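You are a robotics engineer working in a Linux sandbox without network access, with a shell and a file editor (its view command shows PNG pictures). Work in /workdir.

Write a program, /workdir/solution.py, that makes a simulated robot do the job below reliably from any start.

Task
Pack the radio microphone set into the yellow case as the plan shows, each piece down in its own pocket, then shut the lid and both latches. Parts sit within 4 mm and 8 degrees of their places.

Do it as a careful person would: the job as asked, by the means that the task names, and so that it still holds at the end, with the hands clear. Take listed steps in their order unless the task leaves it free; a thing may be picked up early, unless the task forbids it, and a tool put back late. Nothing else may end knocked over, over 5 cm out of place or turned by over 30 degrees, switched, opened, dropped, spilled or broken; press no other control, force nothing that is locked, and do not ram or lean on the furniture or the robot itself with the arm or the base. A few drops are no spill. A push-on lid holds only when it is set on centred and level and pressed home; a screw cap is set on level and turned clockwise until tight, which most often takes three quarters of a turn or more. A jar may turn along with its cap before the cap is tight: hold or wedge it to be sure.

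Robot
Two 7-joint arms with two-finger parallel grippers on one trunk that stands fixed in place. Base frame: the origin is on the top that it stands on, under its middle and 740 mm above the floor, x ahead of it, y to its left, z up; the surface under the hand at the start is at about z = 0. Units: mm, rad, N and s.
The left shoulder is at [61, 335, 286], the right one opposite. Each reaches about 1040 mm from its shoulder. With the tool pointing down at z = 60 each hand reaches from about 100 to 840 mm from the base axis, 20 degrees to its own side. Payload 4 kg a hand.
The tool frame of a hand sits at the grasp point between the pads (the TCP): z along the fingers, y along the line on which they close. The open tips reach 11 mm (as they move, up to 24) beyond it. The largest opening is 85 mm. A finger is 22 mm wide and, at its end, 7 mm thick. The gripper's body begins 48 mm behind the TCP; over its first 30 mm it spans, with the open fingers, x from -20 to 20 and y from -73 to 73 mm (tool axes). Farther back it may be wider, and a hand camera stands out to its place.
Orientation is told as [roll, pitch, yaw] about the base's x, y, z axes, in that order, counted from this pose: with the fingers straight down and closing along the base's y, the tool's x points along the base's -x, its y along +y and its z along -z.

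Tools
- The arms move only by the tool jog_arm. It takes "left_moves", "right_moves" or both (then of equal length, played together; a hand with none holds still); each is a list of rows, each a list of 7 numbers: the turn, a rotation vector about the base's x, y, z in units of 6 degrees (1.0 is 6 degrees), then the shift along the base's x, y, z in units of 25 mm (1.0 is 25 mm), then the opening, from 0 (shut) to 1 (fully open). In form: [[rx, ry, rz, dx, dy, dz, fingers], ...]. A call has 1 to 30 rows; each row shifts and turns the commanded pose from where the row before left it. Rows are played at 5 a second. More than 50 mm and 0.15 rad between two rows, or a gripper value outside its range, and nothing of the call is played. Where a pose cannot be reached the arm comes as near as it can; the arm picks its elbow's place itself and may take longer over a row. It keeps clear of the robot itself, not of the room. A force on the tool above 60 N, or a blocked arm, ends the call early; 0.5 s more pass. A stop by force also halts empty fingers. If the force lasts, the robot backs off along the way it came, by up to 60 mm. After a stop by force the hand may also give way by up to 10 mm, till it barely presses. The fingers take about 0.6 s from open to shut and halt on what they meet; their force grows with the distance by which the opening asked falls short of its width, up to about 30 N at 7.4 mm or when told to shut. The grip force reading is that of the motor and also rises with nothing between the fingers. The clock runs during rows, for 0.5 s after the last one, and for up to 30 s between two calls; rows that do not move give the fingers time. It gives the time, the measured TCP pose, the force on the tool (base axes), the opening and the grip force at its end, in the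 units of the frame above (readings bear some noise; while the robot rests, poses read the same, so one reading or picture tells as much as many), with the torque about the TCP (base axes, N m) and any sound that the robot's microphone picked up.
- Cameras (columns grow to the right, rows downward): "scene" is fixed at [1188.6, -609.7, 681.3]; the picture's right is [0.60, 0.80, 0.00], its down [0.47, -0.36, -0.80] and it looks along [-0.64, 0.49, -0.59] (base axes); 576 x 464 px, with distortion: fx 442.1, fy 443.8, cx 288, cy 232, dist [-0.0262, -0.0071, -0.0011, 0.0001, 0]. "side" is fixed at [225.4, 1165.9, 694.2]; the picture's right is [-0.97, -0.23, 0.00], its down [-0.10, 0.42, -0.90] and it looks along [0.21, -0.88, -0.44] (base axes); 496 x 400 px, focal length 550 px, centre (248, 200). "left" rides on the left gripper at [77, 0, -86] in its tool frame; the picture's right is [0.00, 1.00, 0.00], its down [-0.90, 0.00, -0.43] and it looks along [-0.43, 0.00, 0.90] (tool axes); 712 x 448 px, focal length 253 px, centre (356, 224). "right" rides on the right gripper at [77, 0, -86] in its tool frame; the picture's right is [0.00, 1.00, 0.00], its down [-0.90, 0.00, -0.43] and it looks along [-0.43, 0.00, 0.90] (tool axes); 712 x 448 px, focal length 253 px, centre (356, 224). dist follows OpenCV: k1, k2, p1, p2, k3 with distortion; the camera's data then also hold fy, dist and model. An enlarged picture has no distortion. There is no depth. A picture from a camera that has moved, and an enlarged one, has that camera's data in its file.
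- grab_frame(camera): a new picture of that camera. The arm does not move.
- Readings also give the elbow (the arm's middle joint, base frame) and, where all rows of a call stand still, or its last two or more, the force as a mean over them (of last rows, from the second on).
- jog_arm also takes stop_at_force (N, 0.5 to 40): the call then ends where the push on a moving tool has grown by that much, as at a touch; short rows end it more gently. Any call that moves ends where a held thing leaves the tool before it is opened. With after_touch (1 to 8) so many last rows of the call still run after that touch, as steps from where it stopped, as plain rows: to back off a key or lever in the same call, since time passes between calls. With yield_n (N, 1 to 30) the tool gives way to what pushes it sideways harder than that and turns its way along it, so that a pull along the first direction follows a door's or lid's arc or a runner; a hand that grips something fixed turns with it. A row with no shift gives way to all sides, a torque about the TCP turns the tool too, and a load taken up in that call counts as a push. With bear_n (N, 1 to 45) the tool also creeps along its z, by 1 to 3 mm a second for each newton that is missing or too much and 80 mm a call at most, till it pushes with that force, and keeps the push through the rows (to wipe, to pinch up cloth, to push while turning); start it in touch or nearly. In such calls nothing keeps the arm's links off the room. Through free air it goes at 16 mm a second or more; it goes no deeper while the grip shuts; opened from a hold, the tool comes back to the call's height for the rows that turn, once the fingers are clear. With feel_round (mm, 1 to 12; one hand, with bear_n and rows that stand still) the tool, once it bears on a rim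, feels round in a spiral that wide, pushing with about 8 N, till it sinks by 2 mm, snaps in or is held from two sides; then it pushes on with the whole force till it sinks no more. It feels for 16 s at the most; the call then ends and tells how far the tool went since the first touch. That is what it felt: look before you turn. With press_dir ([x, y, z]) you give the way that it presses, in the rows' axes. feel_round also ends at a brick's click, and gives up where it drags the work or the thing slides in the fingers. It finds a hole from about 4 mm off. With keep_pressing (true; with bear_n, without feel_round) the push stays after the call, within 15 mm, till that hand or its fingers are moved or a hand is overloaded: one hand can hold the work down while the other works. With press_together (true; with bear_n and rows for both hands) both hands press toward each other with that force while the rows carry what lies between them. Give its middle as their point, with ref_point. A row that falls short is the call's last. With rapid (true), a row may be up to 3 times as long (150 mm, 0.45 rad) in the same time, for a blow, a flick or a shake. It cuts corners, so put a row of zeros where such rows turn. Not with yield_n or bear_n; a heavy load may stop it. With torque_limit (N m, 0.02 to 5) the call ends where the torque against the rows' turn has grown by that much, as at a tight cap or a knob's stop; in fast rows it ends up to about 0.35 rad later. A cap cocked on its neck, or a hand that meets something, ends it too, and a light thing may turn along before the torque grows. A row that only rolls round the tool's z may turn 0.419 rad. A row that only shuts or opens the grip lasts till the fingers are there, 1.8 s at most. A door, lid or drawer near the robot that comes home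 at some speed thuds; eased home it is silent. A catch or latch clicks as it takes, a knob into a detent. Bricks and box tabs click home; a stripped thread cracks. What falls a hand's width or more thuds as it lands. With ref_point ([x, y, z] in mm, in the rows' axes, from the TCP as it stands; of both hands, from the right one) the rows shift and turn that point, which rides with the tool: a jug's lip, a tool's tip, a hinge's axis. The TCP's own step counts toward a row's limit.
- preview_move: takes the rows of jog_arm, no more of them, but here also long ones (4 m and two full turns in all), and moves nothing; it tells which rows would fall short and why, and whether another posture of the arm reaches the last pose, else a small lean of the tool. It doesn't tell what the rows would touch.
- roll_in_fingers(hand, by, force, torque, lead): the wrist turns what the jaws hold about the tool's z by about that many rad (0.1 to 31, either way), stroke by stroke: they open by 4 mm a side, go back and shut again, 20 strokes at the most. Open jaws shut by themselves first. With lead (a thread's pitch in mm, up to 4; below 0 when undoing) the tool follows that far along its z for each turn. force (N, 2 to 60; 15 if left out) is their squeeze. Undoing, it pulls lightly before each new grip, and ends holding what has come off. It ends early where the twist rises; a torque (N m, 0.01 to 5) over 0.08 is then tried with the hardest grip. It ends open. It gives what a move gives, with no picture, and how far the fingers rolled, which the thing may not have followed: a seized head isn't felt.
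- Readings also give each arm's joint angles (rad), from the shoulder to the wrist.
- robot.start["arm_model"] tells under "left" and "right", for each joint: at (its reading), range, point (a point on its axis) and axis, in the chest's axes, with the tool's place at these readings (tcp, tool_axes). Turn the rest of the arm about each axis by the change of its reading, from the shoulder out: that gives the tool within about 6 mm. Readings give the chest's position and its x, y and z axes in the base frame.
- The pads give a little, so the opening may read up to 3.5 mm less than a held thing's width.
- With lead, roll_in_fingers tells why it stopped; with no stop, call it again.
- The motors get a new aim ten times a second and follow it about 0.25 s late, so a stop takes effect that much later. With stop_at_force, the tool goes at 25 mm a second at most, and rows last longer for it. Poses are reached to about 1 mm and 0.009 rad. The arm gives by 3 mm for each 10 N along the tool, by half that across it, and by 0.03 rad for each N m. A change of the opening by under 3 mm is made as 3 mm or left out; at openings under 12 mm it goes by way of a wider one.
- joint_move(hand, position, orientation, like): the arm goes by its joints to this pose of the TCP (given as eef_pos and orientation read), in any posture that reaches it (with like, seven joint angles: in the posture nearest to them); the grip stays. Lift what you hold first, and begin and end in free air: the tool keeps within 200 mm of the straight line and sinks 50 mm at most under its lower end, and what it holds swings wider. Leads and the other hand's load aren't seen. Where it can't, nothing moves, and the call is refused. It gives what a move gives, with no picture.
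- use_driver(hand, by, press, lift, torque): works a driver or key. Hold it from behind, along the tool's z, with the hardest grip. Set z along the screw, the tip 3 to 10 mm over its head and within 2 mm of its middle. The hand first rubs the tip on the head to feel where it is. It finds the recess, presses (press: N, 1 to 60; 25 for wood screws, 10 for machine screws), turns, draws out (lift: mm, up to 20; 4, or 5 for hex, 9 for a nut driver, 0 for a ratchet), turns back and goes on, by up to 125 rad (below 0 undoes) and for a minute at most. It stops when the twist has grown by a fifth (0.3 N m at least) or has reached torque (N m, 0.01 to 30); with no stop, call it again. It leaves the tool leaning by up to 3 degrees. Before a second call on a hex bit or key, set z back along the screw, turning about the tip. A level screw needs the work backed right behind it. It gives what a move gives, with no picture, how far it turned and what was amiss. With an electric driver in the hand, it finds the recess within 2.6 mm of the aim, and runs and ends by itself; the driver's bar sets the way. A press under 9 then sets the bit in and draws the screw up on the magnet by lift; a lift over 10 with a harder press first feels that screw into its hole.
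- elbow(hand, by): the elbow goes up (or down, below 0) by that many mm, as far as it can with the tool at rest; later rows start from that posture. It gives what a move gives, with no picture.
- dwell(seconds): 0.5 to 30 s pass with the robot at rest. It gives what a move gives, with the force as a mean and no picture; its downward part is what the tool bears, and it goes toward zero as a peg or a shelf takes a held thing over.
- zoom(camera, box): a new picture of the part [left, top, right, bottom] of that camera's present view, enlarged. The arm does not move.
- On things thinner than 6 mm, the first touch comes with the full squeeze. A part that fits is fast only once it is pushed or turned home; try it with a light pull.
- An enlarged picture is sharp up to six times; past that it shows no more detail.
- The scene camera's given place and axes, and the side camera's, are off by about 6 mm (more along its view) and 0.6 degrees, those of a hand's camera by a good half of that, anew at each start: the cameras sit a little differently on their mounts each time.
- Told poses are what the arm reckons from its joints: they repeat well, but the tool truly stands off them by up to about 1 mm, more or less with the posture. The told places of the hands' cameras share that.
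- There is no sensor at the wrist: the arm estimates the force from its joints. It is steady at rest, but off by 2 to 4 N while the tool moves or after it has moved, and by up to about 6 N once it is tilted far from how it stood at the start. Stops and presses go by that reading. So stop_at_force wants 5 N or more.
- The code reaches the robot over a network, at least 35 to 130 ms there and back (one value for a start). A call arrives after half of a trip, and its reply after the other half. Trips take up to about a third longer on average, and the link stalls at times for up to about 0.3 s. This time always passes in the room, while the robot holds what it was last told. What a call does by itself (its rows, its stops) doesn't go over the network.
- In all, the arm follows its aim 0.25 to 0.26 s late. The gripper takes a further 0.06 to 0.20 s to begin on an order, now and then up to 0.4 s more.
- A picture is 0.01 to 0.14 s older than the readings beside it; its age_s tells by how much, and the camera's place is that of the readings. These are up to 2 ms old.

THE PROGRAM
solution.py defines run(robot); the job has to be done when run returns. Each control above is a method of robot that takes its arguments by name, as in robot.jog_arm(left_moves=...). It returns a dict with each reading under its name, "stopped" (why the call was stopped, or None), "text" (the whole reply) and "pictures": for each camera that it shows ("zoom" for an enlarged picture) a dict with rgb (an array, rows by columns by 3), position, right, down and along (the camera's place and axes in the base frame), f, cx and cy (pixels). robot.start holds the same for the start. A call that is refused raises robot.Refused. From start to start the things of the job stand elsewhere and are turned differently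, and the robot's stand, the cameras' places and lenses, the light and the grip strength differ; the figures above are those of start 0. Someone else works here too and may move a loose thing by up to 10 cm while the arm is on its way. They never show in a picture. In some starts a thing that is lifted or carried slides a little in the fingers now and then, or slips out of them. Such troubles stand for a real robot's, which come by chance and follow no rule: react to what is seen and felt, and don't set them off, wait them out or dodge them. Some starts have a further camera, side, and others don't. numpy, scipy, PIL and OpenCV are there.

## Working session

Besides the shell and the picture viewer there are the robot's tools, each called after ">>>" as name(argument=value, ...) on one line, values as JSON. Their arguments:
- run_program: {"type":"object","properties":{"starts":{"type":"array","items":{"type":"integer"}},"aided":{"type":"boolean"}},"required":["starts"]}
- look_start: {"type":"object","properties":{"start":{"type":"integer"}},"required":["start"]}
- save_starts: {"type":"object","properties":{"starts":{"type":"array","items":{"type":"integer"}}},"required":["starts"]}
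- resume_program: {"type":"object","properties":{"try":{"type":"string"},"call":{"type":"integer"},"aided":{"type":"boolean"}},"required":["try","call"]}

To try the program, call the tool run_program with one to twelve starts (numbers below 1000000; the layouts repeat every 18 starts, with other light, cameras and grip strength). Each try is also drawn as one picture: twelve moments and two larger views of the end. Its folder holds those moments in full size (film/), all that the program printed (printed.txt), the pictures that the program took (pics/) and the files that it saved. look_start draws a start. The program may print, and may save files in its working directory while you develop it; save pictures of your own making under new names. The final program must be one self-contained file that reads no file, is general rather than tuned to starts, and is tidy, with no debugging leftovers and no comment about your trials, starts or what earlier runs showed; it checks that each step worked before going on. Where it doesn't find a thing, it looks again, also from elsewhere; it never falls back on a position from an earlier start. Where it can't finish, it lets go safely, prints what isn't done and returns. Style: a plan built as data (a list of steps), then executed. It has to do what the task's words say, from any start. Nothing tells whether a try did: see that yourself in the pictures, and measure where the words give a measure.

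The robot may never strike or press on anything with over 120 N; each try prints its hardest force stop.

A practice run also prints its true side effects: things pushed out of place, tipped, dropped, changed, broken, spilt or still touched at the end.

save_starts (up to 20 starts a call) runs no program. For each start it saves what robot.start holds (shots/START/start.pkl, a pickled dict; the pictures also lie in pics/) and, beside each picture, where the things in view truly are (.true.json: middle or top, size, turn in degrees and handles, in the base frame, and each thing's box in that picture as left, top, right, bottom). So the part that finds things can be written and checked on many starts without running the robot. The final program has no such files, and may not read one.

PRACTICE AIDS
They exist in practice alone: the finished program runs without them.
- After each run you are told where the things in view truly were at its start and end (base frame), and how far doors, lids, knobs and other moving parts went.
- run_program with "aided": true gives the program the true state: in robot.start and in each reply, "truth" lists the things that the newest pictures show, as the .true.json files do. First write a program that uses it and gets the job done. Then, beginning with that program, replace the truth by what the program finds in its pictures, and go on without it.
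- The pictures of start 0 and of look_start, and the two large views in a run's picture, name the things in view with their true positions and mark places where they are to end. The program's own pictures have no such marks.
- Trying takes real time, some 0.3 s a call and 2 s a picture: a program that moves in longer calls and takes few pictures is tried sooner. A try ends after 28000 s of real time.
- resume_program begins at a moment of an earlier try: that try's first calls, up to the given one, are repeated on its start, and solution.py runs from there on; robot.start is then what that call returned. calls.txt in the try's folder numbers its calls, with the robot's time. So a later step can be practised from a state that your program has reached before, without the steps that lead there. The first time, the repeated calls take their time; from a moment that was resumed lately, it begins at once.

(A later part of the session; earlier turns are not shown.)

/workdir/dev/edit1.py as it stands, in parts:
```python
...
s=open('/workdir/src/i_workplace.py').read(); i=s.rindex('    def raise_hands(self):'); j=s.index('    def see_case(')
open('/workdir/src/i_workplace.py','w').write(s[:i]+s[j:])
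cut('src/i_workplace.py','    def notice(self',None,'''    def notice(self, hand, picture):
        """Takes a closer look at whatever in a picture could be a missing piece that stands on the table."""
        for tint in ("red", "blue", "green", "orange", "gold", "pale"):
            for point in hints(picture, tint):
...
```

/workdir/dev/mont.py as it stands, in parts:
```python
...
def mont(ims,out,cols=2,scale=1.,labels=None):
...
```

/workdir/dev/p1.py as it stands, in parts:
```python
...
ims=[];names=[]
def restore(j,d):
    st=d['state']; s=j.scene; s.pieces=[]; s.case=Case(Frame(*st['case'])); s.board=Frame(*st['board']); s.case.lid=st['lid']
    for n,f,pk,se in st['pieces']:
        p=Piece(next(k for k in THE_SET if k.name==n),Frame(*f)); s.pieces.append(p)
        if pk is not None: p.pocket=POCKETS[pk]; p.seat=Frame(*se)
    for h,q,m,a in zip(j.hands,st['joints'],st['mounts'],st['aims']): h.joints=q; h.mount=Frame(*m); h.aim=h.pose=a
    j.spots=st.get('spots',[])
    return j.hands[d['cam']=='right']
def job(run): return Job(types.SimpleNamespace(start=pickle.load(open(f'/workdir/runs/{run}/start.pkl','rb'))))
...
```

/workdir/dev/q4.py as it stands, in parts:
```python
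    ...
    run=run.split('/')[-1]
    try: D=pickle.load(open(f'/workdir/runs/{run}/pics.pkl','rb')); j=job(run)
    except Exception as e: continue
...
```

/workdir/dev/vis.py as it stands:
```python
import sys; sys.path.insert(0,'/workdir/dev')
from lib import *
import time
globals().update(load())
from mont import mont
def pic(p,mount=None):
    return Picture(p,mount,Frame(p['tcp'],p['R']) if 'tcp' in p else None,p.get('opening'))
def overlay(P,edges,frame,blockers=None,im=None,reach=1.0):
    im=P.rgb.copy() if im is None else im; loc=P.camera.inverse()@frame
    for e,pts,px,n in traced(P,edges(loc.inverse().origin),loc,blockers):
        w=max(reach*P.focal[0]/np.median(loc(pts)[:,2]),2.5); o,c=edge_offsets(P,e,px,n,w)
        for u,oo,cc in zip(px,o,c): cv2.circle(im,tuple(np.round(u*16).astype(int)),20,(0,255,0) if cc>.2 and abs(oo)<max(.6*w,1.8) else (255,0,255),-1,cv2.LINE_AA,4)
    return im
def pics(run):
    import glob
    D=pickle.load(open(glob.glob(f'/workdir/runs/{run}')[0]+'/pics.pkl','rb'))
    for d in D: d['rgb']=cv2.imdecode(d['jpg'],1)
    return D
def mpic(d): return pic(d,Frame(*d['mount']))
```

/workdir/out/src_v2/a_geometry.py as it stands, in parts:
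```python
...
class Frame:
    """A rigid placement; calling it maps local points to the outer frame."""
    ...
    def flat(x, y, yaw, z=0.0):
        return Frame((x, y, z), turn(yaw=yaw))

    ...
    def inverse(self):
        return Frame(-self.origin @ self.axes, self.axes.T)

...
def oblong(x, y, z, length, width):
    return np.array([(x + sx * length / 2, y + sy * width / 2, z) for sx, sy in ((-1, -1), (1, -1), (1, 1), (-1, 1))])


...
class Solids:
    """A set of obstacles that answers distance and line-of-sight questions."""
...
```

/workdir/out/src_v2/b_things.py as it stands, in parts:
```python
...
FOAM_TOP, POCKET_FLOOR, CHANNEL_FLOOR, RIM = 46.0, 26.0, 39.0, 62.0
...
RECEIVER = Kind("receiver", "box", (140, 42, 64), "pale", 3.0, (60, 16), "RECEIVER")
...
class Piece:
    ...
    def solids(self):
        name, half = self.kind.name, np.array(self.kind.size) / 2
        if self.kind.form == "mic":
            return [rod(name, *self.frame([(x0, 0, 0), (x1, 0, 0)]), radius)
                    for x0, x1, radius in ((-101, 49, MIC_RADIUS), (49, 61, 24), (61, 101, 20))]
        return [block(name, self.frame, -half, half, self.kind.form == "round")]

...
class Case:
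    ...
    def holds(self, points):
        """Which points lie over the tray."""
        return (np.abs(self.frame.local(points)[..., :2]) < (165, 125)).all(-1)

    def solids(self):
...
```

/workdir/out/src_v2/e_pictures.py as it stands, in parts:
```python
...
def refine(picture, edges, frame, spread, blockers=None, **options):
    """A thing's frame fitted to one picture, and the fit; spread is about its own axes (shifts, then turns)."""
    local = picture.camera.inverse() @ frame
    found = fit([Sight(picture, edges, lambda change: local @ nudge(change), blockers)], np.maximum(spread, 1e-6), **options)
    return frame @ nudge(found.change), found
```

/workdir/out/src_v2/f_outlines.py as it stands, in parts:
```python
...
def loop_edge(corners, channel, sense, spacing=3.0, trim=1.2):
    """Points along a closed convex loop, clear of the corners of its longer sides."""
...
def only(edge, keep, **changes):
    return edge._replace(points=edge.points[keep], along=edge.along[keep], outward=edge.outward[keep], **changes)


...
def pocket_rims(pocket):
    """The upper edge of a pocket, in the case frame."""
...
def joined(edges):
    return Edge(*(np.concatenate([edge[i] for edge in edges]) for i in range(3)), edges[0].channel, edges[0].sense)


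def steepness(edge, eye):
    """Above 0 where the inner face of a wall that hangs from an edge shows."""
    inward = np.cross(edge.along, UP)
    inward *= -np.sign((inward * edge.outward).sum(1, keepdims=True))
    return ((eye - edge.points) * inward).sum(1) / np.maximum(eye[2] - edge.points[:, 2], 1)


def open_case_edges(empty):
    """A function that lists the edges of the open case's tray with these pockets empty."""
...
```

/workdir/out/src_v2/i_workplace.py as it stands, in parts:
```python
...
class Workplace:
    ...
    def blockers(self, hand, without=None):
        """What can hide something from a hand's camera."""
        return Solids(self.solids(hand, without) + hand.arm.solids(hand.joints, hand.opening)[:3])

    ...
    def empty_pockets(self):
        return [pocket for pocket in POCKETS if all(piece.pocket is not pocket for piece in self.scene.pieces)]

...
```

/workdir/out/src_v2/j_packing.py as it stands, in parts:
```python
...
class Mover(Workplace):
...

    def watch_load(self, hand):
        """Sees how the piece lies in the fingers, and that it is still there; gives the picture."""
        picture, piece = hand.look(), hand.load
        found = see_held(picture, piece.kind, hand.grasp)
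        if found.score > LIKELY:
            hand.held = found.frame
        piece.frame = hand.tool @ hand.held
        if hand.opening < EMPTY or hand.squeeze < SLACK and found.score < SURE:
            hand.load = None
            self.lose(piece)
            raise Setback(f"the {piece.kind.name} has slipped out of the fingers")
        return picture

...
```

View /workdir/out/m.png

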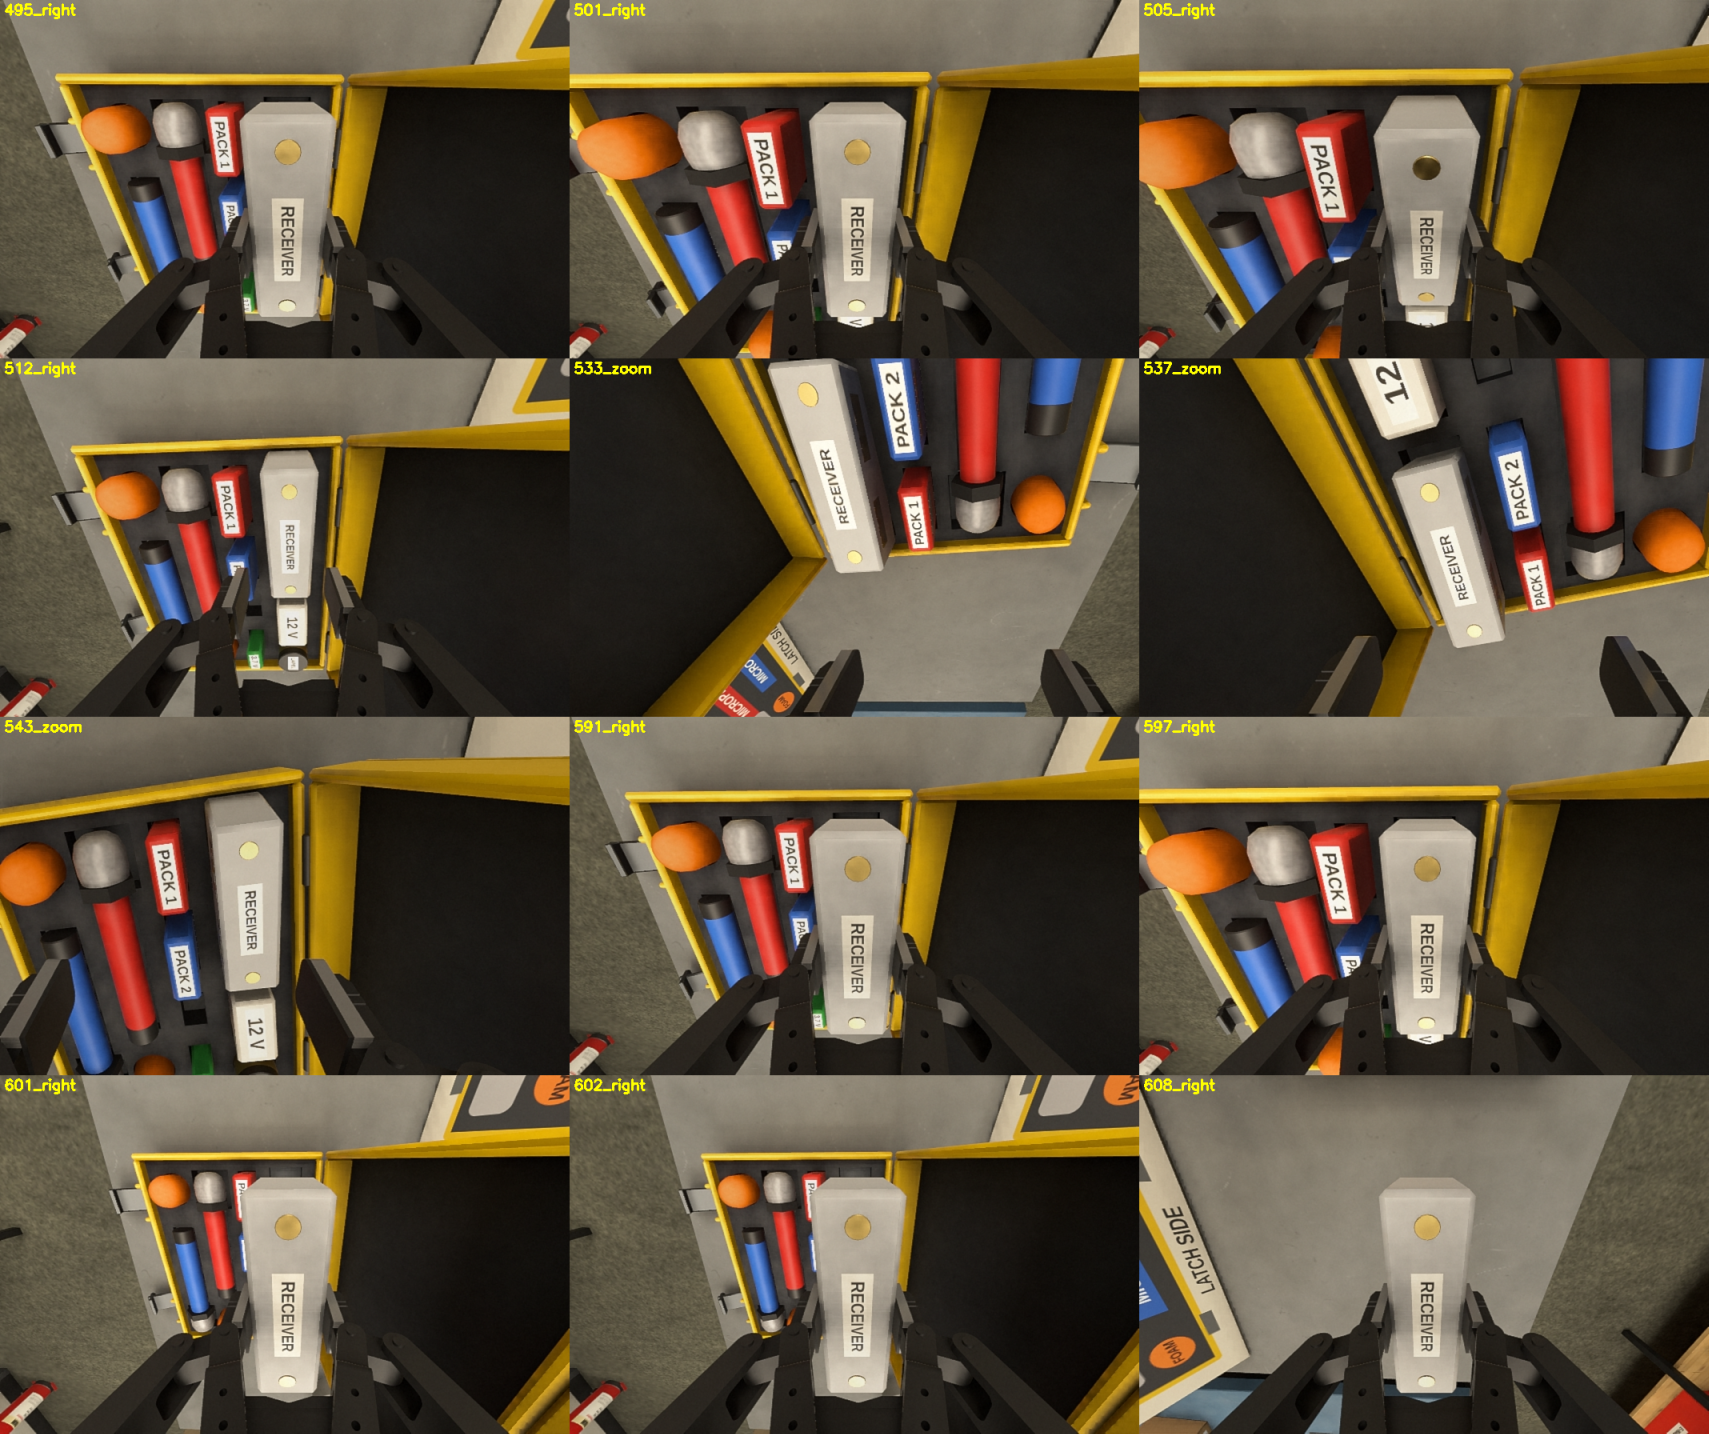

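```bash
cd /workdir; python dev/build.py debug; sed -n '/^def pocket_rims/,$p' src/f_outlines.py | sed -n '12,60p'; sed -n '/^def traced/,/^def search/p' src/e_pictures.py
```

```text
2565 lines
def joined(edges):
    return Edge(*(np.concatenate([edge[i] for edge in edges]) for i in range(3)), edges[0].channel, edges[0].sense)


def steepness(edge, eye):
    """Above 0 where the inner face of a wall that hangs from an edge shows."""
    inward = np.cross(edge.along, UP)
    inward *= -np.sign((inward * edge.outward).sum(1, keepdims=True))
    return ((eye - edge.points) * inward).sum(1) / np.maximum(eye[2] - edge.points[:, 2], 1)


def open_case_edges(empty):
    """A function that lists the edges of the open case's tray with these pockets empty."""
    rims = joined([rim for pocket in empty for rim in pocket_rims(pocket)]) if empty else None
    foot = loop_edge(oblong(0, 0, FOAM_TOP, 314.6, 234.8), "yellow", -1, 5.0, 6)
    crown = loop_edge(oblong(0, 0, RIM - 1, 317, 236.5), "yellow", -1, 5.0, 6)

    def edges(eye):
        out = [only(foot, steepness(foot, eye) > 0.03), only(crown, steepness(crown, eye) < -0.03)]
        if rims:
            slope = steepness(rims, eye)
            out += [only(rims, slope > 0.12, sense=-1), only(rims, slope < -0.02, sense=1)]
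        return out

    return edges


def shut_case_edges(eye):
    """The outline of the shut case, but for where its latches, ledge, tab and hinges stand out."""
    outline = silhouette(bevelled(np.array([165, 125, 55.0]), 3.0) + 55 * UP, eye, "yellow", 1, 6.0)
    fittings = Solids([block("", Frame(), (-130, -134, 0), (130, -126, 82)), block("", Frame(), (-42, -158, 80), (42, -120, 98)),
                       block("", Frame(), (-135, 126, 45), (135, 136, 78))])
    x, y, z = outline.points.T
    return [only(outline, ~fittings.hide(eye, eye + 3 * (outline.points - eye)) & ((y > -115) | (np.abs(x) > 135) | (z > 100)))]


def latch_edges(eye):
    """The outer end of a latch's finger tab and the inner end of its hook, in its own frame."""
    tab = silhouette(bevelled(np.array([15, 8, 2.2]), 0.8) + (0, -20.5, 57), eye, "light", 0, 2.0)
    hook = silhouette(bevelled(np.array([18, 8, 2.2]), 0.8) + (0, -3.5, 59.5), eye, "light", 0, 2.0)
    return [only(tab, tab.points[:, 1] < -15), only(hook, hook.points[:, 1] > -9)]


def case_marks():
    """The open case: a yellow rim on tray and lid, and none inside them or round the tray."""
    def ring(length, width, z):
        return loop_edge(oblong(0, 0, z, length, width), None, 0, 30.0).points

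    lid = lid_frame(LID_OPEN)
def traced(picture, edges, frame, blockers):
    """Those points of edges that are in view, with their pixels and outward normals; frame is in the camera's."""
    for edge in edges:
        seen = frame(edge.points)
        pixels = picture.pixels(seen)
        normals = unit(picture.pixels(frame(edge.points + edge.along)) - pixels)[:, ::-1] * (1, -1)
        normals *= np.sign(((picture.pixels(frame(edge.points + edge.outward)) - pixels) * normals).sum(1, keepdims=True))
        shown = (seen[:, 2] > 15) & (sample(picture.open_view(), pixels) > 0.99)
        if blockers is not None and shown.any():
            shown[shown] = ~blockers.hide(picture.camera.origin, picture.camera(seen[shown]))
        if shown.any():
            yield edge, edge.points[shown], pixels[shown], normals[shown]


def response(picture, edge, pixels, normals, blur):
    """How well the picture shows an edge at these pixels."""
    fall = -(sample(picture.slopes(edge.channel, blur), pixels) * normals).sum(-1)
    return fall * edge.sense if edge.sense else np.abs(fall)


def lattice(*axes):
    return np.array(list(itertools.product(*axes)), float)


def shift_scores(picture, edges, frame, shifts, step, blockers=None):
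    """How well a thing's edges lie on the picture's after each of some shifts that are a step apart."""
    camera = picture.camera
    blur = np.clip(0.5 * step * picture.scale(frame.origin), 1, 8).round()
    total, count = np.zeros(len(shifts)), 0
    local = camera.inverse() @ frame
    for edge, points, _, normals in traced(picture, edges(frame.local(camera.origin)), local, blockers):
        pixels = picture.pixels(np.float32(local(points)) + np.float32(shifts @ camera.axes)[:, None])
        total += np.tanh(np.maximum(response(picture, edge, pixels, np.float32(normals), blur), 0)).sum(1)
        count += len(points)
    return total / (count + 8)


def search(pictures, edges, frames, reach, step, blockers=None, rise=0.0):
```

>>> run_program(starts=[122,114], aided=true)

```text
start 122: the program ran to its end; ended at 1195 s after 744 calls; force stops 0; side effects: none; picture: runs/031_start122/film.png
truly, at the start (base frame, mm): yellow case middle [444.0, -124.0, 31.0], turned 139.0 degrees; radio receiver middle [830.0, -438.0, 32.0], turned 60.0 degrees; mains adapter middle [221.0, 27.0, 28.0], turned 20.0 degrees; lapel tin middle [113.0, 93.0, 26.0], turned 152.0 degrees; red belt pack middle [319.0, 94.0, 33.0], turned -100.0 degrees; blue belt pack middle [613.0, -306.0, 33.0], turned 37.0 degrees; spare cell middle [555.0, -453.0, 29.0], turned 74.0 degrees; windshield middle [785.0, -367.0, 30.0], turned 106.0 degrees; windshield middle [211.0, 133.0, 30.0], turned 179.0 degrees; red vocal microphone middle [785.0, -241.0, 19.0], turned -46.0 degrees; blue vocal microphone middle [340.0, 225.0, 19.0], turned 132.0 degrees; yellow case lid middle [326.0, -263.0, 183.0], turned to 100.0 degrees (shut 0.0, open 100.0); packing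 plan middle [458.0, -648.0, 133.0], turned 134.0 degrees; yellow case right latch middle [478.0, 70.0, 23.0], turned to 70.0 degrees (shut 0.0, open 70.0); yellow case left latch middle [630.0, -60.0, 23.0], turned to 70.0 degrees (shut 0.0, open 70.0)
truly, at the end (base frame, mm): yellow case middle [445.0, -124.0, 31.0], turned 139.0 degrees; radio receiver middle [453.0, -230.0, 58.0], turned 139.0 degrees; mains adapter middle [359.0, -152.0, 54.0], turned 139.0 degrees; lapel tin middle [303.0, -104.0, 52.0], turned 140.0 degrees; red belt pack middle [515.0, -213.0, 59.0], turned 139.0 degrees; blue belt pack middle [456.0, -162.0, 59.0], turned 140.0 degrees; spare cell middle [349.0, -70.0, 55.0], turned 140.0 degrees; windshield middle [589.0, -137.0, 56.0], turned -23.0 degrees; windshield middle [374.0, -25.0, 56.0], turned 50.0 degrees; red vocal microphone middle [495.0, -128.0, 54.0], turned -40.0 degrees; blue vocal microphone middle [468.0, -34.0, 54.0], turned 140.0 degrees; packing plan middle [458.0, -648.0, 133.0], turned 134.0 degrees
truly, parts that move: yellow case lid turns from 0 (shut) to 100 (open) degrees: 100 at the start, -0 to 100 on the way, -0 at the end; yellow case right latch turns from 0 (shut) to 70 (open) degrees: 70 at the start, -0 to 70 on the way, 0 at the end; yellow case left latch turns from 0 (shut) to 70 (open) degrees: 70 at the start, -0 to 70 on the way, 0 at the end
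fill the left windshield pocket if that is easy: the fingers missed the windshield
The set is packed, and the lid and both latches are shut.

start 114: the program ran to its end; ended at 1356 s after 834 calls; force stops 0; side effects: none; picture: runs/031_start114/film.png
truly, at the start (base frame, mm): yellow case middle [403.0, -83.0, 31.0], turned 134.0 degrees; radio receiver middle [543.0, -378.0, 32.0], turned -63.0 degrees; mains adapter middle [161.0, 3.0, 28.0], turned 37.0 degrees; lapel tin middle [169.0, 146.0, 26.0], turned -73.0 degrees; red belt pack middle [97.0, -38.0, 33.0], turned 120.0 degrees; blue belt pack middle [656.0, -349.0, 33.0], turned -147.0 degrees; spare cell middle [719.0, -383.0, 29.0], turned -169.0 degrees; spare cell middle [256.0, 186.0, 29.0], turned -60.0 degrees; windshield middle [679.0, -438.0, 30.0], turned -70.0 degrees; windshield middle [267.0, 84.0, 30.0], turned 32.0 degrees; red vocal microphone middle [713.0, -180.0, 19.0], turned -60.0 degrees; blue vocal microphone middle [291.0, 249.0, 19.0], turned 139.0 degrees; yellow case lid middle [271.0, -209.0, 183.0], turned to 100.0 degrees (shut 0.0, open 100.0); yellow case right latch middle [456.0, 107.0, 23.0], turned to 70.0 degrees (shut 0.0, open 70.0); yellow case left latch middle [594.0, -38.0, 23.0], turned to 70.0 degrees (shut 0.0, open 70.0); packing plan middle [492.0, -564.0, 133.0], turned 132.0 degrees
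truly, at the end (base frame, mm): yellow case middle [403.0, -83.0, 31.0], turned 134.0 degrees; radio receiver middle [401.0, -190.0, 58.0], turned 134.0 degrees; mains adapter middle [316.0, -102.0, 54.0], turned 134.0 degrees; lapel tin middle [265.0, -49.0, 52.0], turned 134.0 degrees; red belt pack middle [464.0, -178.0, 59.0], turned 134.0 degrees; blue belt pack middle [410.0, -122.0, 59.0], turned 134.0 degrees; spare cell middle [357.0, -68.0, 55.0], turned 134.0 degrees; spare cell middle [312.0, -19.0, 55.0], turned 134.0 degrees; windshield middle [545.0, -109.0, 56.0], turned 58.0 degrees; windshield middle [342.0, 23.0, 56.0], turned -105.0 degrees; red vocal microphone middle [453.0, -91.0, 54.0], turned -46.0 degrees; blue vocal microphone middle [435.0, 5.0, 54.0], turned 133.0 degrees; packing plan middle [492.0, -564.0, 133.0], turned 132.0 degrees
truly, parts that move: yellow case lid turns from 0 (shut) to 100 (open) degrees: 100 at the start, -0 to 100 on the way, -0 at the end; yellow case right latch turns from 0 (shut) to 70 (open) degrees: 70 at the start, -0 to 70 on the way, 0 at the end; yellow case left latch turns from 0 (shut) to 70 (open) degrees: 70 at the start, 0 to 70 on the way, 0 at the end
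fill the receiver pocket if that is easy: the receiver does not sit in the receiver pocket
The set is packed, and the lid and both latches are shut.
```

```bash
cd /workdir; for r in 031_start114 031_start122; do echo == $r; awk '/choose receiver/{p=1} p{print} /sits .*receiver/{p=0}' runs/$r/log.txt | grep -v "track\|visit" | cut -c1-175 | head -44; done; grep -B7 -A3 "missed the wind" runs/031_start122/log.txt | cut -c1-170
```

```text
== 031_start114
[321 506s] choose receiver right [ 543. -379.  135.] [ -0.   0. 297.] w42 twist 0.0 tcost 0 legs 4 
[329 521s] feel   short 0.5 [-0.4  0.1 -0.2] F [-1.1 -0.3  1. ] 
[331 523s] fingers   0 -> 42.0 27.4 
[338 537s] see_held   #58 receiver 0.89 shown 0.66 moved [0.3 0.5 0.6] [-0.1  0.4  0. ] err [-0.9 -0.8 -1. ] -0.3 tilt 0 sq 27.8 
[338 537s] see_case   #58 True 0.78/63 case [400.6 -81.5] 133.62 err [-2.4  1.5] -0.4 
[343 543s] feel   short 0.8 [0.2 0.5 0.6] F [ 0.   0.9 -2.7] 
[344 543s] see_held   #59 receiver 0.88 shown 0.68 moved [0.4 0.5 0.9] [-0.   0.3  0. ] err [-0.3 -0.8 -0.7] -0.2 tilt 0 sq 27.9 
[344 543s] see_case   #59 True 0.56/98 case [399.2 -79.6] 133.74 err [-3.8  3.4] -0.3 
[347 546s] feel   short 11.2 [ 0.6  0.5 11.2] F [ 0.4  1.6 -2.3] 
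[348 546s] see_held   #60 receiver 0.72 shown 0.75 moved [1.  0.5 5.6] [ 0.  -2.2  0.3] err [ 1.2 -1.3 -5.3] -0.4 tilt 10 sq 28.4 
[349 564s] bear   BEAR [ 394.3 -182.9   96.1] F [-3.3 -2.6  6.4] : [-2.7, 2.6, -1.5] ches 
[354 569s] see_case   #61 True 0.61/129 case [401.5 -82.9] 133.80 err [-1.5  0.1] -0.2 
[354 569s] sits   #61 True receiver 0.55 shown 1.00 [-1.4 -1.4  2.3] seat-err [  4.7  -7.8 -12. ] -1.2 tilt 10 
[385 622s] choose receiver right [ 381. -172.  181.] [ -1.  24. 134.] w42.0 twist 0.0 tcost -3 legs 4 cpu 4.4
[393 668s] feel   short 0.2 [ 0.2  0.1 -0. ] F [0.4 0.2 2. ] 
[395 671s] fingers   0 -> 42.0 27.6 
[402 684s] see_held   #67 receiver 0.66 shown 0.66 moved [-0.7 -1.6  0.1] [-0.1  0.   0.1] err [-1.9 -1.4 -1.3] 0.3 tilt 1 sq 28.1 
[405 691s] feel   short 2.8 [-0.5  0.6  2.7] F [-1.2  0.6 -1.9] 
[409 696s] set_down stage at [165.  75.  32.] up [0. 0. 1.] 
[409 696s] restage stage True receiver cpu 4.8
[419 719s] match   #69 receiver 0.71 [165.  77.  32.] err [-0.8 -0.4 -0. ] 179.8 tilt 0 
[419 719s] read_label   [0.16 0.92] 
[420 719s] choose receiver left [167.  75. 137.] [   0.  -12. -226.] w42 twist 0.0 tcost 0 legs 1 
[427 730s] feel   short 1.1 [ 0.2 -1.1 -0.3] F [-2.2  0.6 -0.4] 
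[429 732s] fingers   0 -> 42.0 28.0 
[436 746s] see_held   #71 receiver 0.75 shown 0.84 moved [ 0.6 -0.4  1.1] [ 0.2 -0.1 -0.1] err [-1.1 -0.2 -1.1] 0.2 tilt 0 sq 28.1 
[436 746s] see_case   #71 True 0.82/92 case [402.9 -82.8] 133.74 err [-0.1  0.2] -0.3 
[441 752s] feel   short 1.3 [ 0.5 -0.8  0.9] F [-2.   0.8 -5.2] 
[442 752s] see_held   #72 receiver 0.81 shown 0.84 moved [ 0.6 -0.1  1.1] [ 0.1 -0.1 -0.1] err [-0.5 -0.2 -1.1] -0.3 tilt 0 sq 27.9 
[442 752s] see_case   #72 True 0.81/96 case [403.1 -83. ] 133.72 err [0.1 0. ] -0.3 
[446 756s] feel   short 0.1 [0.1 0.1 0. ] F [-2.   0.8 -4.7] 
[451 762s] see_case   #73 True 0.62/137 case [402.7 -82.8] 133.70 err [-0.3  0.2] -0.3 
[451 762s] sits   #73 True receiver 0.82 shown 0.89 [-0.2 -0.  -0.8] seat-err [-1.3  0.3  0. ] -0.3 tilt 0 
== 031_start122
[436 694s] choose receiver right [ 827. -439.  137.] [  0.  24. 221.] w42 twist -0.3 tcost -5 legs 1 
[443 707s] feel   short 0.4 [-0.4 -0.1  0.1] F [ 2.2  1.  -0.1] 
[445 710s] fingers   0 -> 42.0 42.3 
[451 720s] see_held   #69 receiver 0.63 shown 0.56 moved [-1.4 -1.1  2.4] [-0.1  0.   0.1] err [ 0.4  0.3 -1. ] 0.2 tilt 0 sq 42.5 
[454 727s] feel   short 2.0 [0.1 0.4 1.9] F [-0.9  0.3 -0.1] 
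[458 732s] set_down stage at [ 692. -445.   32.] up [ 0. -0.  1.] 
[458 732s] restage stage True receiver 
[463 737s] match   #71 receiver 0.73 [ 691. -445.   32.] err [-0.3 -0.4 -0. ] 179.8 tilt 0 
[463 737s] read_label   [0.16 0.9 ] 
[464 737s] choose receiver right [ 691. -445.  135.] [ -0.  -0. 290.] w42 twist 0.0 tcost 0 legs 1 
[472 757s] feel   short 0.6 [0.3 0.4 0.4] F [-0.3 -0.7  0.1] 
[474 760s] fingers   0 -> 42.0 43.8 
[481 772s] see_held   #73 receiver 0.82 shown 0.78 moved [ 1.1 -0.9  1.5] [-0.   0.4 -0. ] err [ 0.1  0.9 -0.9] 0.5 tilt 0 sq 43.6 
[481 772s] see_case   #73 True 0.60/20 case [ 444.2 -123.3] 139.50 err [0.2 0.7] 0.5 
[486 778s] feel   short 0.6 [ 0.  -0.3  0.5] F [ 1.2  1.1 -1.3] 
[487 778s] see_held   #74 receiver 0.84 shown 0.77 moved [ 1.  -0.9  1.2] [-0.1  0.4 -0. ] err [-0.   0.8 -1.2] 0.5 tilt 0 sq 43.7 
[487 778s] see_case   #74 True 0.49/39 case [ 444.5 -123. ] 139.48 err [0.5 1. ] 0.5 
[491 784s] feel   short 0.1 [-0.1 -0.  -0. ] F [ 1.4  1.8 -1.9] 
[496 788s] see_case   #75 True 0.70/27 case [ 444.2 -123.3] 139.41 err [0.2 0.7] 0.4 
[496 788s] sits   #75 True receiver 0.77 shown 0.90 [-0.7 -0.7 -0.5] seat-err [-1.1  0.1  0. ] 0.4 tilt 0 
[195 335s] feel   short 0.4 [-0.4 -0.2  0.2] F [-0.4  0.6 -0.5] 
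[200 340s] see_case   #38 True 0.79/315 case [ 445.6 -125.6] 139.47 err [ 1.6 -1.6] 0.5 
[200 340s] sits   #38 True windshield 0.78 shown 0.62 [ 1.1 -1.   0.4] seat-err [ 1.4 -0.8  0. ] 179.5 tilt 0 
[205 352s] choose windshield right [ 784. -366.  125.] [ -0.  12. 149.] w42 twist 0.0 tcost 0 legs 1 
[208 358s] track   #39 windshield 1.7 0.89 shown 1.00 err [ 0.   0.9 -0. ] -108.4 tilt 0 
[212 364s] feel   short 0.8 [ 0.1 -0.7  0.2] F [0.1 1.5 2.6] 
[214 367s] fingers   0 -> 0.0 34.9 
[218 372s] take SETBACK the fingers missed the windshield
[225 383s] recover  
[228 388s] visit right [ 717. -348.  214.] [ 21. 160.] share 0.65 
[232 392s] visit right [ 784. -191.  234.] [ 22. 149.] share 0.66 
```

```bash
cd /workdir; sed -n '/^def edge_offsets/,/^def traced/p' src/e_pictures.py; sed -n '/^def fit/,$p' src/e_pictures.py | sed -n '1,62p' | head -0; grep -A12 "missed the wind" runs/031_start122/log.txt | grep -i "fallen\|match" | cut -c1-170; cd dev; cat > q5.py <<'E'
from p1 import *
run='031_start114'; D=pics(run); j=job(run); ims=[]
for i in (58,59):
    d=D[i]; h=restore(j,d); P=mpic(d); h.opening=d['opening']
    rec=next(p for p in j.scene.pieces if p.kind is RECEIVER); t=next(t for t in d['truth'] if 'receiver' in t['name']); rec.frame=Frame.flat(*t['centre'][:2],np.radians(t['yaw']),t['centre'][2])
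    print(j.scene.case.frame.origin)
    for f in (Frame.flat(403,-83,np.radians(133.75)),Frame.flat(399.2,-79.6,np.radians(133.74))):
        ims.append(overlay(P,open_case_edges(j.empty_pockets()),f,j.blockers(h)))
mont(ims,'/workdir/out/m.png',2,1.2,['58 true','58 fit','59 true','59 fit'])
E
python q5.py
```

```text
def edge_offsets(picture, edge, pixels, normals, reach):
    """How far along its normal each point finds its edge, and how clearly."""
    steps = np.arange(-reach - 1.5, reach + 1.51, 0.5)
    line = pixels[:, None] + steps[:, None] * normals[:, None]
    sideways = 1.5 * normals[:, None, ::-1] * (1, -1)
    strength = sum(response(picture, edge, line + side * sideways, normals[:, None], 0.7) for side in (-1, 0, 1)) / 3
    peaks = (strength >= np.roll(strength, 1, 1)) & (strength > np.roll(strength, -1, 1)) & (np.abs(steps) <= reach)
    merit = np.where(peaks, np.sqrt(np.maximum(strength, 0)) * np.exp(-0.5 * (steps / reach) ** 2), 0)
    best, rows = np.argmax(merit, axis=1), np.arange(len(pixels))
    clear = np.where(merit[rows, best] > 0, np.clip(strength[rows, best], 0, 1), 0)
    colours = sum(sample(picture.colours(), line + side * sideways) for side in (-1, 0, 1))
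    strength = np.linalg.norm(np.gradient(colours, axis=1), axis=2)
    best = np.clip(np.argmax(strength * (np.abs(steps - steps[best, None]) <= 2), axis=1), 1, len(steps) - 2)
    before, peak, after = (strength[rows, best + i] for i in (-1, 0, 1))
    between_steps = np.clip(0.5 * (after - before) / np.maximum(2 * peak - before - after, 1e-6), -1, 1)
    return steps[best] + 0.5 * between_steps, clear


def fit(sights, spread, reaches=(3.0, 2.0, 1.2, 1.0)):
    """The change, with the given prior spread, that lays edges on their pictures; reaches are in mm."""
    spread = np.array(spread, float)
    change, support, count = np.zeros(len(spread)), 0.0, 0
    for reach in reaches:
        slopes, offsets, weights, tolerances = [], [], [], []
        for picture, edges, place, blockers in sights:
            frame = place(change)
            nudged = [place(change + 1e-3 * step) for step in np.diag(spread)]
            for edge, points, pixels, normals in traced(picture, edges(frame.inverse().origin), frame, blockers):
                scale = picture.focal[0] / np.median(frame(points)[:, 2])
                width = max(reach * scale, 2.5)
                offset, clear = edge_offsets(picture, edge, pixels, normals, width)
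                slopes.append(np.array([((picture.pixels(other(points)) - pixels) * normals).sum(1) * 1e3 for other in nudged]).T)
                offsets.append(offset)
                weights.append(np.where(clear > 0.2, clear, 0))
                tolerances.append(np.full(len(points), max(0.3 * width, 0.9)))
        if not slopes:
            return Fit(change, 0.0, 0)
        slopes, offsets, weights, tolerances = map(np.concatenate, (slopes, offsets, weights, tolerances))
        trust = min(1.0, 40 * len(sights) / len(offsets))
        step = np.zeros(len(spread))
        for _ in range(6):
            left = (offsets - slopes @ step) / tolerances
            weighted = slopes * (trust * weights / tolerances ** 2 / (1 + left ** 2) ** 1.5)[:, None]
            step = np.linalg.solve(weighted.T @ slopes + np.eye(len(spread)), weighted.T @ offsets - change / spread)
        change = change + step * spread
        count = len(offsets)
        support = np.mean((weights > 0) & (np.abs(offsets - slopes @ step) < 2 * tolerances))
    return Fit(change, support, count)


def nudge(change):
    """A small motion from three shifts and a rotation vector."""
    return Frame(change[:3], spin(change[3:]))


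def refine(picture, edges, frame, spread, blockers=None, **options):
    """A thing's frame fitted to one picture, and the fit; spread is about its own axes (shifts, then turns)."""
    local = picture.camera.inverse() @ frame
    found = fit([Sight(picture, edges, lambda change: local @ nudge(change), blockers)], np.maximum(spread, 1e-6), **options)
    return frame @ nudge(found.change), found
[243 412s] match_fallen   FALLEN #[41, 42, 43] windshield near [ 804. -300.   24.] 0.88 shown 1.00 [ 803. -301.   31.] up [ 0.01 -0.    1.  ] err [ 0.1 -0.   0.5] 164.9 t
[243 412s] inspect   FALLEN -> windshield turns 0 pocket None lean 0 err [ 0.1 -0.   0. ] 164.9 tilt 0 cpu 7.4
[402.02755997 -83.54485533   0.        ]
[400.56283196 -81.52694049   0.        ]
```

View /workdir/out/m.png

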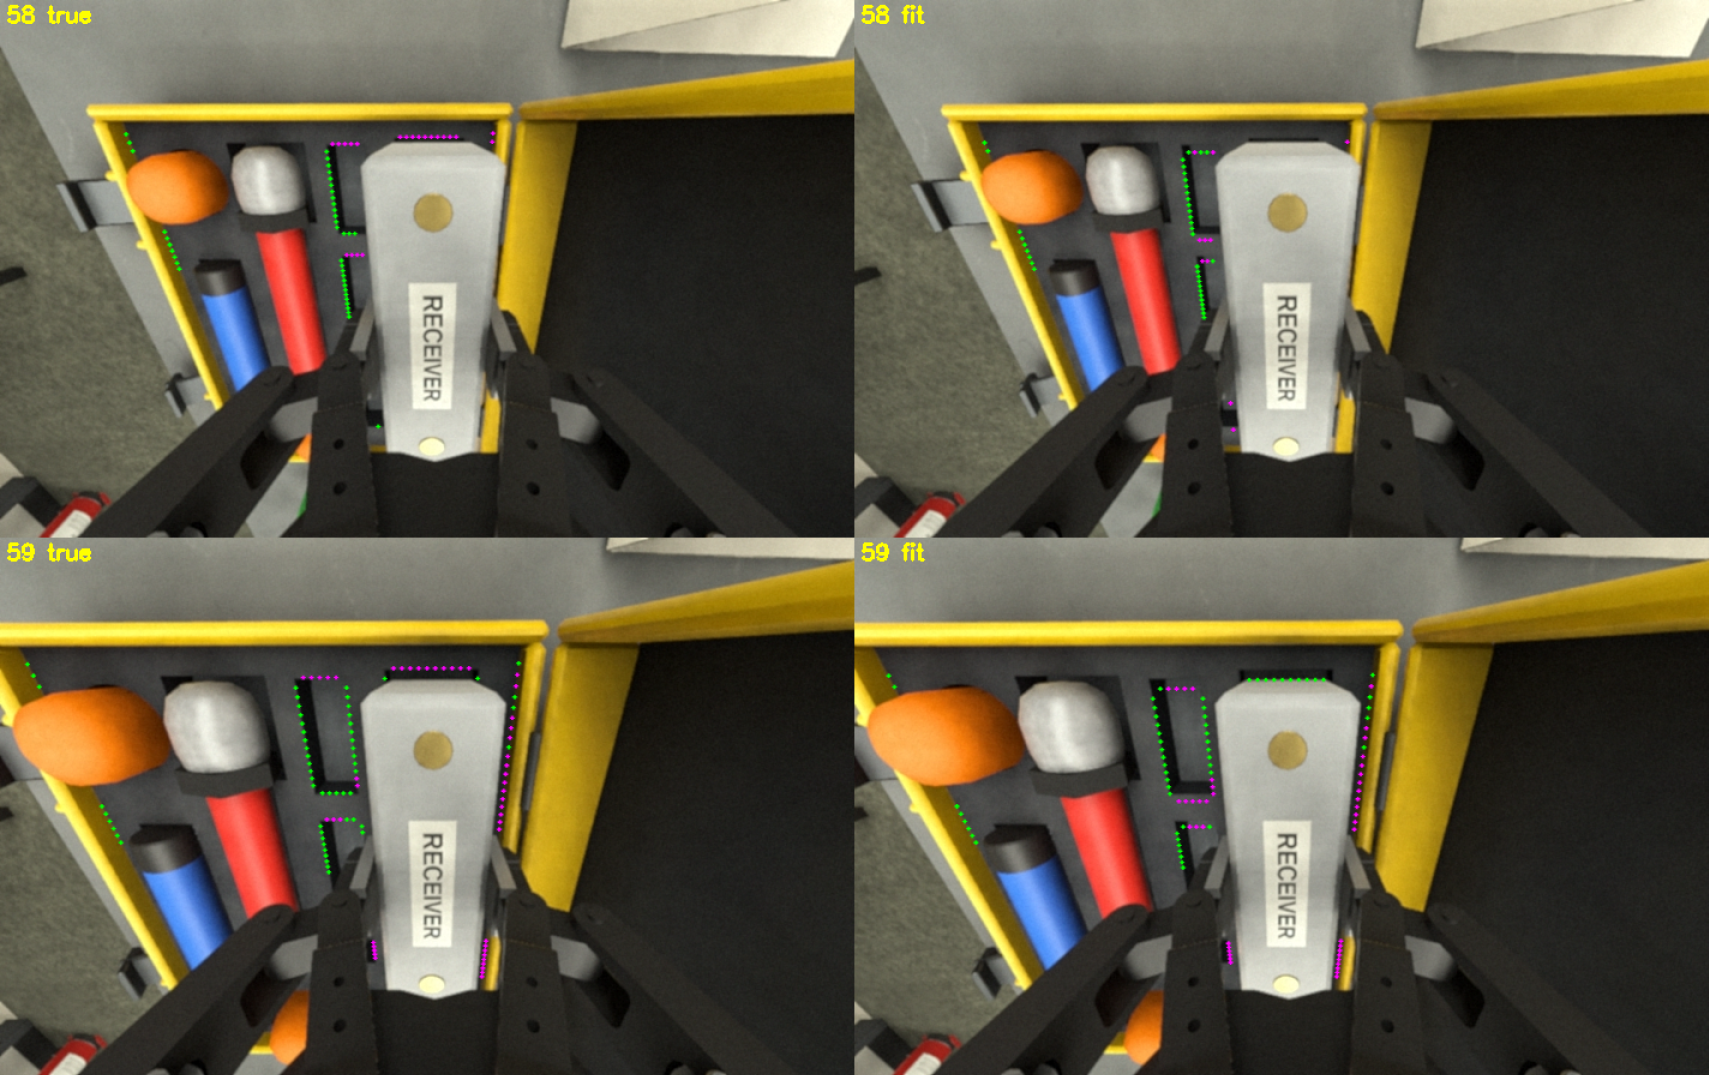

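```bash
cd /workdir; sed -n '/^class Solids/,/^def tip_reach/p' src/a_geometry.py; cd dev; cat > q6.py <<'E'
from p1 import *
import glob
def variant(empty,lo,hi,outer):
    rims = joined([rim for pocket in empty for rim in pocket_rims(pocket)]) if empty else None
    foot = loop_edge(oblong(0, 0, FOAM_TOP, 314.6, 234.8), "yellow", -1, 5.0, 6)
    crown = loop_edge(oblong(0, 0, RIM - 1, 317, 236.5), "yellow", -1, 5.0, 6)
    def edges(eye):
        out = [only(foot, steepness(foot, eye) > hi), only(crown, steepness(crown, eye) < lo)]
        if rims:
            slope = steepness(rims, eye)
            out += [only(rims, slope > 0.12, sense=-1), only(rims, slope < -0.02, sense=1)]
        return out
    return edges
V={'old':(-.03,.03,0),'wall':(-.05,-.045,0),'pad':(-.03,.03,3),'both':(-.05,-.045,3),'both2':(-.05,-.045,2)}
R={k:[] for k in V}; tags=[]
for run in sorted(glob.glob('/workdir/runs/02[2479]_*')+glob.glob('/workdir/runs/031_*')):
    run=run.split('/')[-1]
    try: D=pickle.load(open(f'/workdir/runs/{run}/pics.pkl','rb')); j=job(run)
    except Exception as e: continue
    for i,d in enumerate(D[:-1]):
        if d['tag']!='watch_load' or not d['truth']: continue
        T=[t for t in d['truth'] if t['name']=='yellow case']
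        if not T: continue
        h=restore(j,d); case=j.scene.case
        if not case.holds(d['tcp']) or d['opening']<8: continue
        d['rgb']=cv2.imdecode(d['jpg'],1); P=mpic(d); h.opening=d['opening']; d['rgb']=None
        nx=D[i+1]['state']['pieces']
        if len(nx)!=len(j.scene.pieces): continue
        k=[n for n,(p,q) in enumerate(zip(j.scene.pieces,nx)) if not p.pocket and np.linalg.norm(p.frame.origin-q[1][0])>.01]
        if len(k)!=1 or nx[k[0]][2] is not None:
            k=[n for n,p in enumerate(j.scene.pieces) if not p.pocket and np.linalg.norm((p.frame.origin-d['tcp'])[:2])<40 and p.frame.origin[2]>80]
            if len(k)!=1: continue
            load=j.scene.pieces[k[0]]; prev=D[i-1]
            load.frame=Frame(d['tcp'],d['R'])@Frame(prev['tcp'],prev['R']).inverse()@load.frame; reach=2.5
        else:
            load=j.scene.pieces[k[0]]; reach=2.5 if load.frame.origin[2]>80 else 4; load.frame=Frame(*nx[k[0]][1])
        if np.linalg.norm(case.frame.origin[:2]-T[0]['centre'][:2])>7: continue
        tags.append((run,i,load.kind.name,reach))
        for name,(lo,hi,pad) in V.items():
            bl=Solids(j.solids(h)+h.arm.solids(h.joints,h.opening)[:3]+[s._replace(half=s.half+pad) for s in load.solids()])
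            f,fd=refine(P,variant(j.empty_pockets(),lo,hi,0),case.frame,(reach/2,reach/2,.7,.003,.003,reach/300),bl,reaches=np.geomspace(reach,1,4))
            e=(f.origin-T[0]['centre'])@case.frame.axes
            R[name].append((e[0],e[1],fd.support,fd.count,fd.support>=.5-4/max(fd.count,1)))
    del D
pickle.dump((R,tags),open('/workdir/out/q6.pkl','wb'))
for k,r in R.items():
    r=np.array(r,float); e=np.hypot(r[:,0],r[:,1]); print(k,len(r),'mean',r[:,:2].mean(0).round(2),'sd',r[:,:2].std(0).round(2),'>2.5:',(e>2.5).sum(),'>3.2:',(e>3.2).sum(),'max',e.max().round(1),'rejected',int((r[:,4]==0).sum()),'support',r[:,2].mean().round(3),'count<30',(r[:,3]<30).sum())
E
time python q6.py
```

```text
class Solids:
    """A set of obstacles that answers distance and line-of-sight questions."""

    def __init__(self, solids):
        self.solids = list(solids)
        self.centre = np.array([s.frame.origin for s in self.solids], np.float32).reshape(-1, 3)
        self.axes = np.array([s.frame.axes for s in self.solids], np.float32).reshape(-1, 3, 3)
        self.half = np.array([s.half for s in self.solids], np.float32).reshape(-1, 3)
        self.extent = np.einsum("mij,mj->mi", np.abs(self.axes), self.half)

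    def clearance(self, centres, radii, far=40.0):
        """The least gap to each set of spheres (sets, spheres, 3), up to `far`."""
        points = centres.reshape(-1, 3).astype(np.float32)
        radii = np.broadcast_to(radii, centres.shape[:2]).ravel().astype(np.float32)
        x, y, z = np.ascontiguousarray(points.T)
        reach = radii + np.float32(far)
        gaps = np.full(len(points), far, np.float32)
        for solid, centre, axes, half, extent in zip(self.solids, self.centre, self.axes, self.half, self.extent):
            near = np.flatnonzero((np.abs(z - centre[2]) - extent[2] < reach) & (np.abs(x - centre[0]) - extent[0] < reach)
                                  & (np.abs(y - centre[1]) - extent[1] < reach))
            if len(near):
                local = np.abs((points[near] - centre) @ axes)
                if solid.round:
                    local[:, :2] = np.hypot(local[:, :1], local[:, 1:2]) * np.float32([1, 0])
                over = local - half
                gap = np.linalg.norm(np.maximum(over, 0), axis=1) + np.minimum(over.max(1), 0)
                gaps[near] = np.minimum(gaps[near], gap - radii[near])
        return gaps.reshape(centres.shape[:2]).min(1)

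    def hide(self, eye, points, spare=1.5):
        """Which points are out of sight from the eye."""
        start = np.einsum("mi,mij->mj", eye - self.centre, self.axes)
        way = np.einsum("ni,mij->nmj", points - eye, self.axes) + 1e-9
        one, two = (-self.half - start) / way, (self.half - start) / way
        enter, leave = np.minimum(one, two).max(2), np.maximum(one, two).min(2)
        limit = 1 - spare / np.linalg.norm(points - eye, axis=1)
        return ((enter < leave) & (leave > 0) & (enter < limit[:, None])).any(1)


def tip_reach(opening):
old 563 mean [ 0.1  -0.18] sd [1.16 1.15] >2.5: 50 >3.2: 11 max 6.9 rejected 0 support 0.839 count<30 37
wall 563 mean [ 0.09 -0.17] sd [1.14 1.15] >2.5: 48 >3.2: 10 max 6.8 rejected 0 support 0.842 count<30 36
pad 563 mean [ 0.08 -0.17] sd [1.12 1.15] >2.5: 47 >3.2: 10 max 5.3 rejected 0 support 0.867 count<30 41
both 563 mean [ 0.09 -0.17] sd [1.12 1.15] >2.5: 47 >3.2: 10 max 5.3 rejected 0 support 0.87 count<30 37
both2 563 mean [ 0.08 -0.17] sd [1.12 1.15] >2.5: 47 >3.2: 10 max 5.3 rejected 0 support 0.856 count<30 36
real	1m21.189s
user	1m20.064s
sys	0m0.761s
```

```bash
cd /workdir/dev; python - <<'E'
import pickle,numpy as np
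R,tags=pickle.load(open('/workdir/out/q6.pkl','rb')); R={k:np.array(v,float) for k,v in R.items()}
e={k:np.hypot(*v[:,:2].T) for k,v in R.items()}
for i in np.flatnonzero((e['old']>3)|(e['both']>3)|(np.abs(e['old']-e['both'])>.8)): print(tags[i],*[f"{k} {R[k][i,:2].round(1)} {R[k][i,2]:.2f}/{R[k][i,3]:.0f}" for k in('old','both')])
E
```

```text
('022_start38', 33, 'windshield', 4) old [-1.4  3.7] 0.81/266 both [-1.4  3.7] 0.81/258
('022_start38', 34, 'windshield', 2.5) old [-1.6  3.7] 0.75/181 both [-1.6  3.7] 0.76/168
('022_start38', 41, 'mains adapter', 4) old [-1.2  3.1] 0.60/127 both [-1.2  3.1] 0.62/122
('022_start38', 42, 'mains adapter', 2.5) old [-1.4  2.7] 0.83/145 both [-1.4  2.6] 0.89/133
('022_start38', 45, 'lapel tin', 4) old [-1.5  3.5] 0.62/117 both [-1.5  3.5] 0.63/110
('022_start38', 46, 'lapel tin', 2.5) old [-1.4  2.7] 0.89/90 both [-1.4  2.7] 0.88/83
('022_start38', 53, 'spare cell', 4) old [-1.4  3.2] 0.87/38 both [-1.4  3.2] 0.87/38
('022_start38', 54, 'spare cell', 2.5) old [-1.   3.5] 0.89/45 both [-1.   3.5] 0.90/41
('022_start38', 57, 'spare cell', 4) old [-1.   2.8] 0.91/82 both [-1.   2.8] 0.91/82
('022_start45', 67, 'blue belt pack', 2.5) old [-0.3 -3.1] 0.83/18 both [-0.3 -3.1] 1.00/13
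('022_start48', 146, 'red belt pack', 4) old [ 3.4 -0.5] 0.97/71 both [ 3.4 -0.5] 0.97/71
('022_start48', 147, 'red belt pack', 2.5) old [ 3.1 -0.5] 1.00/61 both [ 3.1 -0.5] 1.00/58
('024_start45', 47, 'mains adapter', 4) old [-0.7 -0.7] 0.71/198 both [-0.7 -2.1] 0.68/172
('024_start45', 72, 'blue belt pack', 2.5) old [-0.2 -3.1] 0.83/18 both [-0.2 -3.1] 1.00/13
('024_start45', 73, 'blue belt pack', 2.5) old [-0.  -3.4] 0.77/13 both [-0.2 -3.4] 1.00/8
('024_start48', 68, 'red belt pack', 4) old [ 3.3 -0.5] 1.00/71 both [ 3.3 -0.5] 1.00/71
('024_start48', 69, 'red belt pack', 2.5) old [ 3.  -0.7] 0.90/61 both [ 3.  -0.7] 0.90/61
('029_start112', 69, 'blue belt pack', 4) old [ 1.8 -2.3] 0.94/139 both [ 1.7 -2.5] 0.94/131
('029_start117', 43, 'mains adapter', 4) old [-3.  -0.5] 0.77/146 both [-3.  -0.5] 0.79/127
('029_start117', 44, 'mains adapter', 2.5) old [-3.1 -0.6] 0.76/125 both [-3.1 -0.5] 0.75/118
('031_start114', 58, 'receiver', 4) old [2.7 0.7] 0.78/63 both [0.9 0.9] 0.93/86
('031_start114', 59, 'receiver', 2.5) old [5.  0.4] 0.56/98 both [0.9 0.4] 0.73/56
('031_start114', 60, 'receiver', 2.5) old [6.9 0.3] 0.82/77 both [5.3 0.3] 0.46/112
('031_start122', 74, 'receiver', 2.5) old [ 0.3 -1.8] 0.58/43 both [ 0.6 -0.8] 1.00/54
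```

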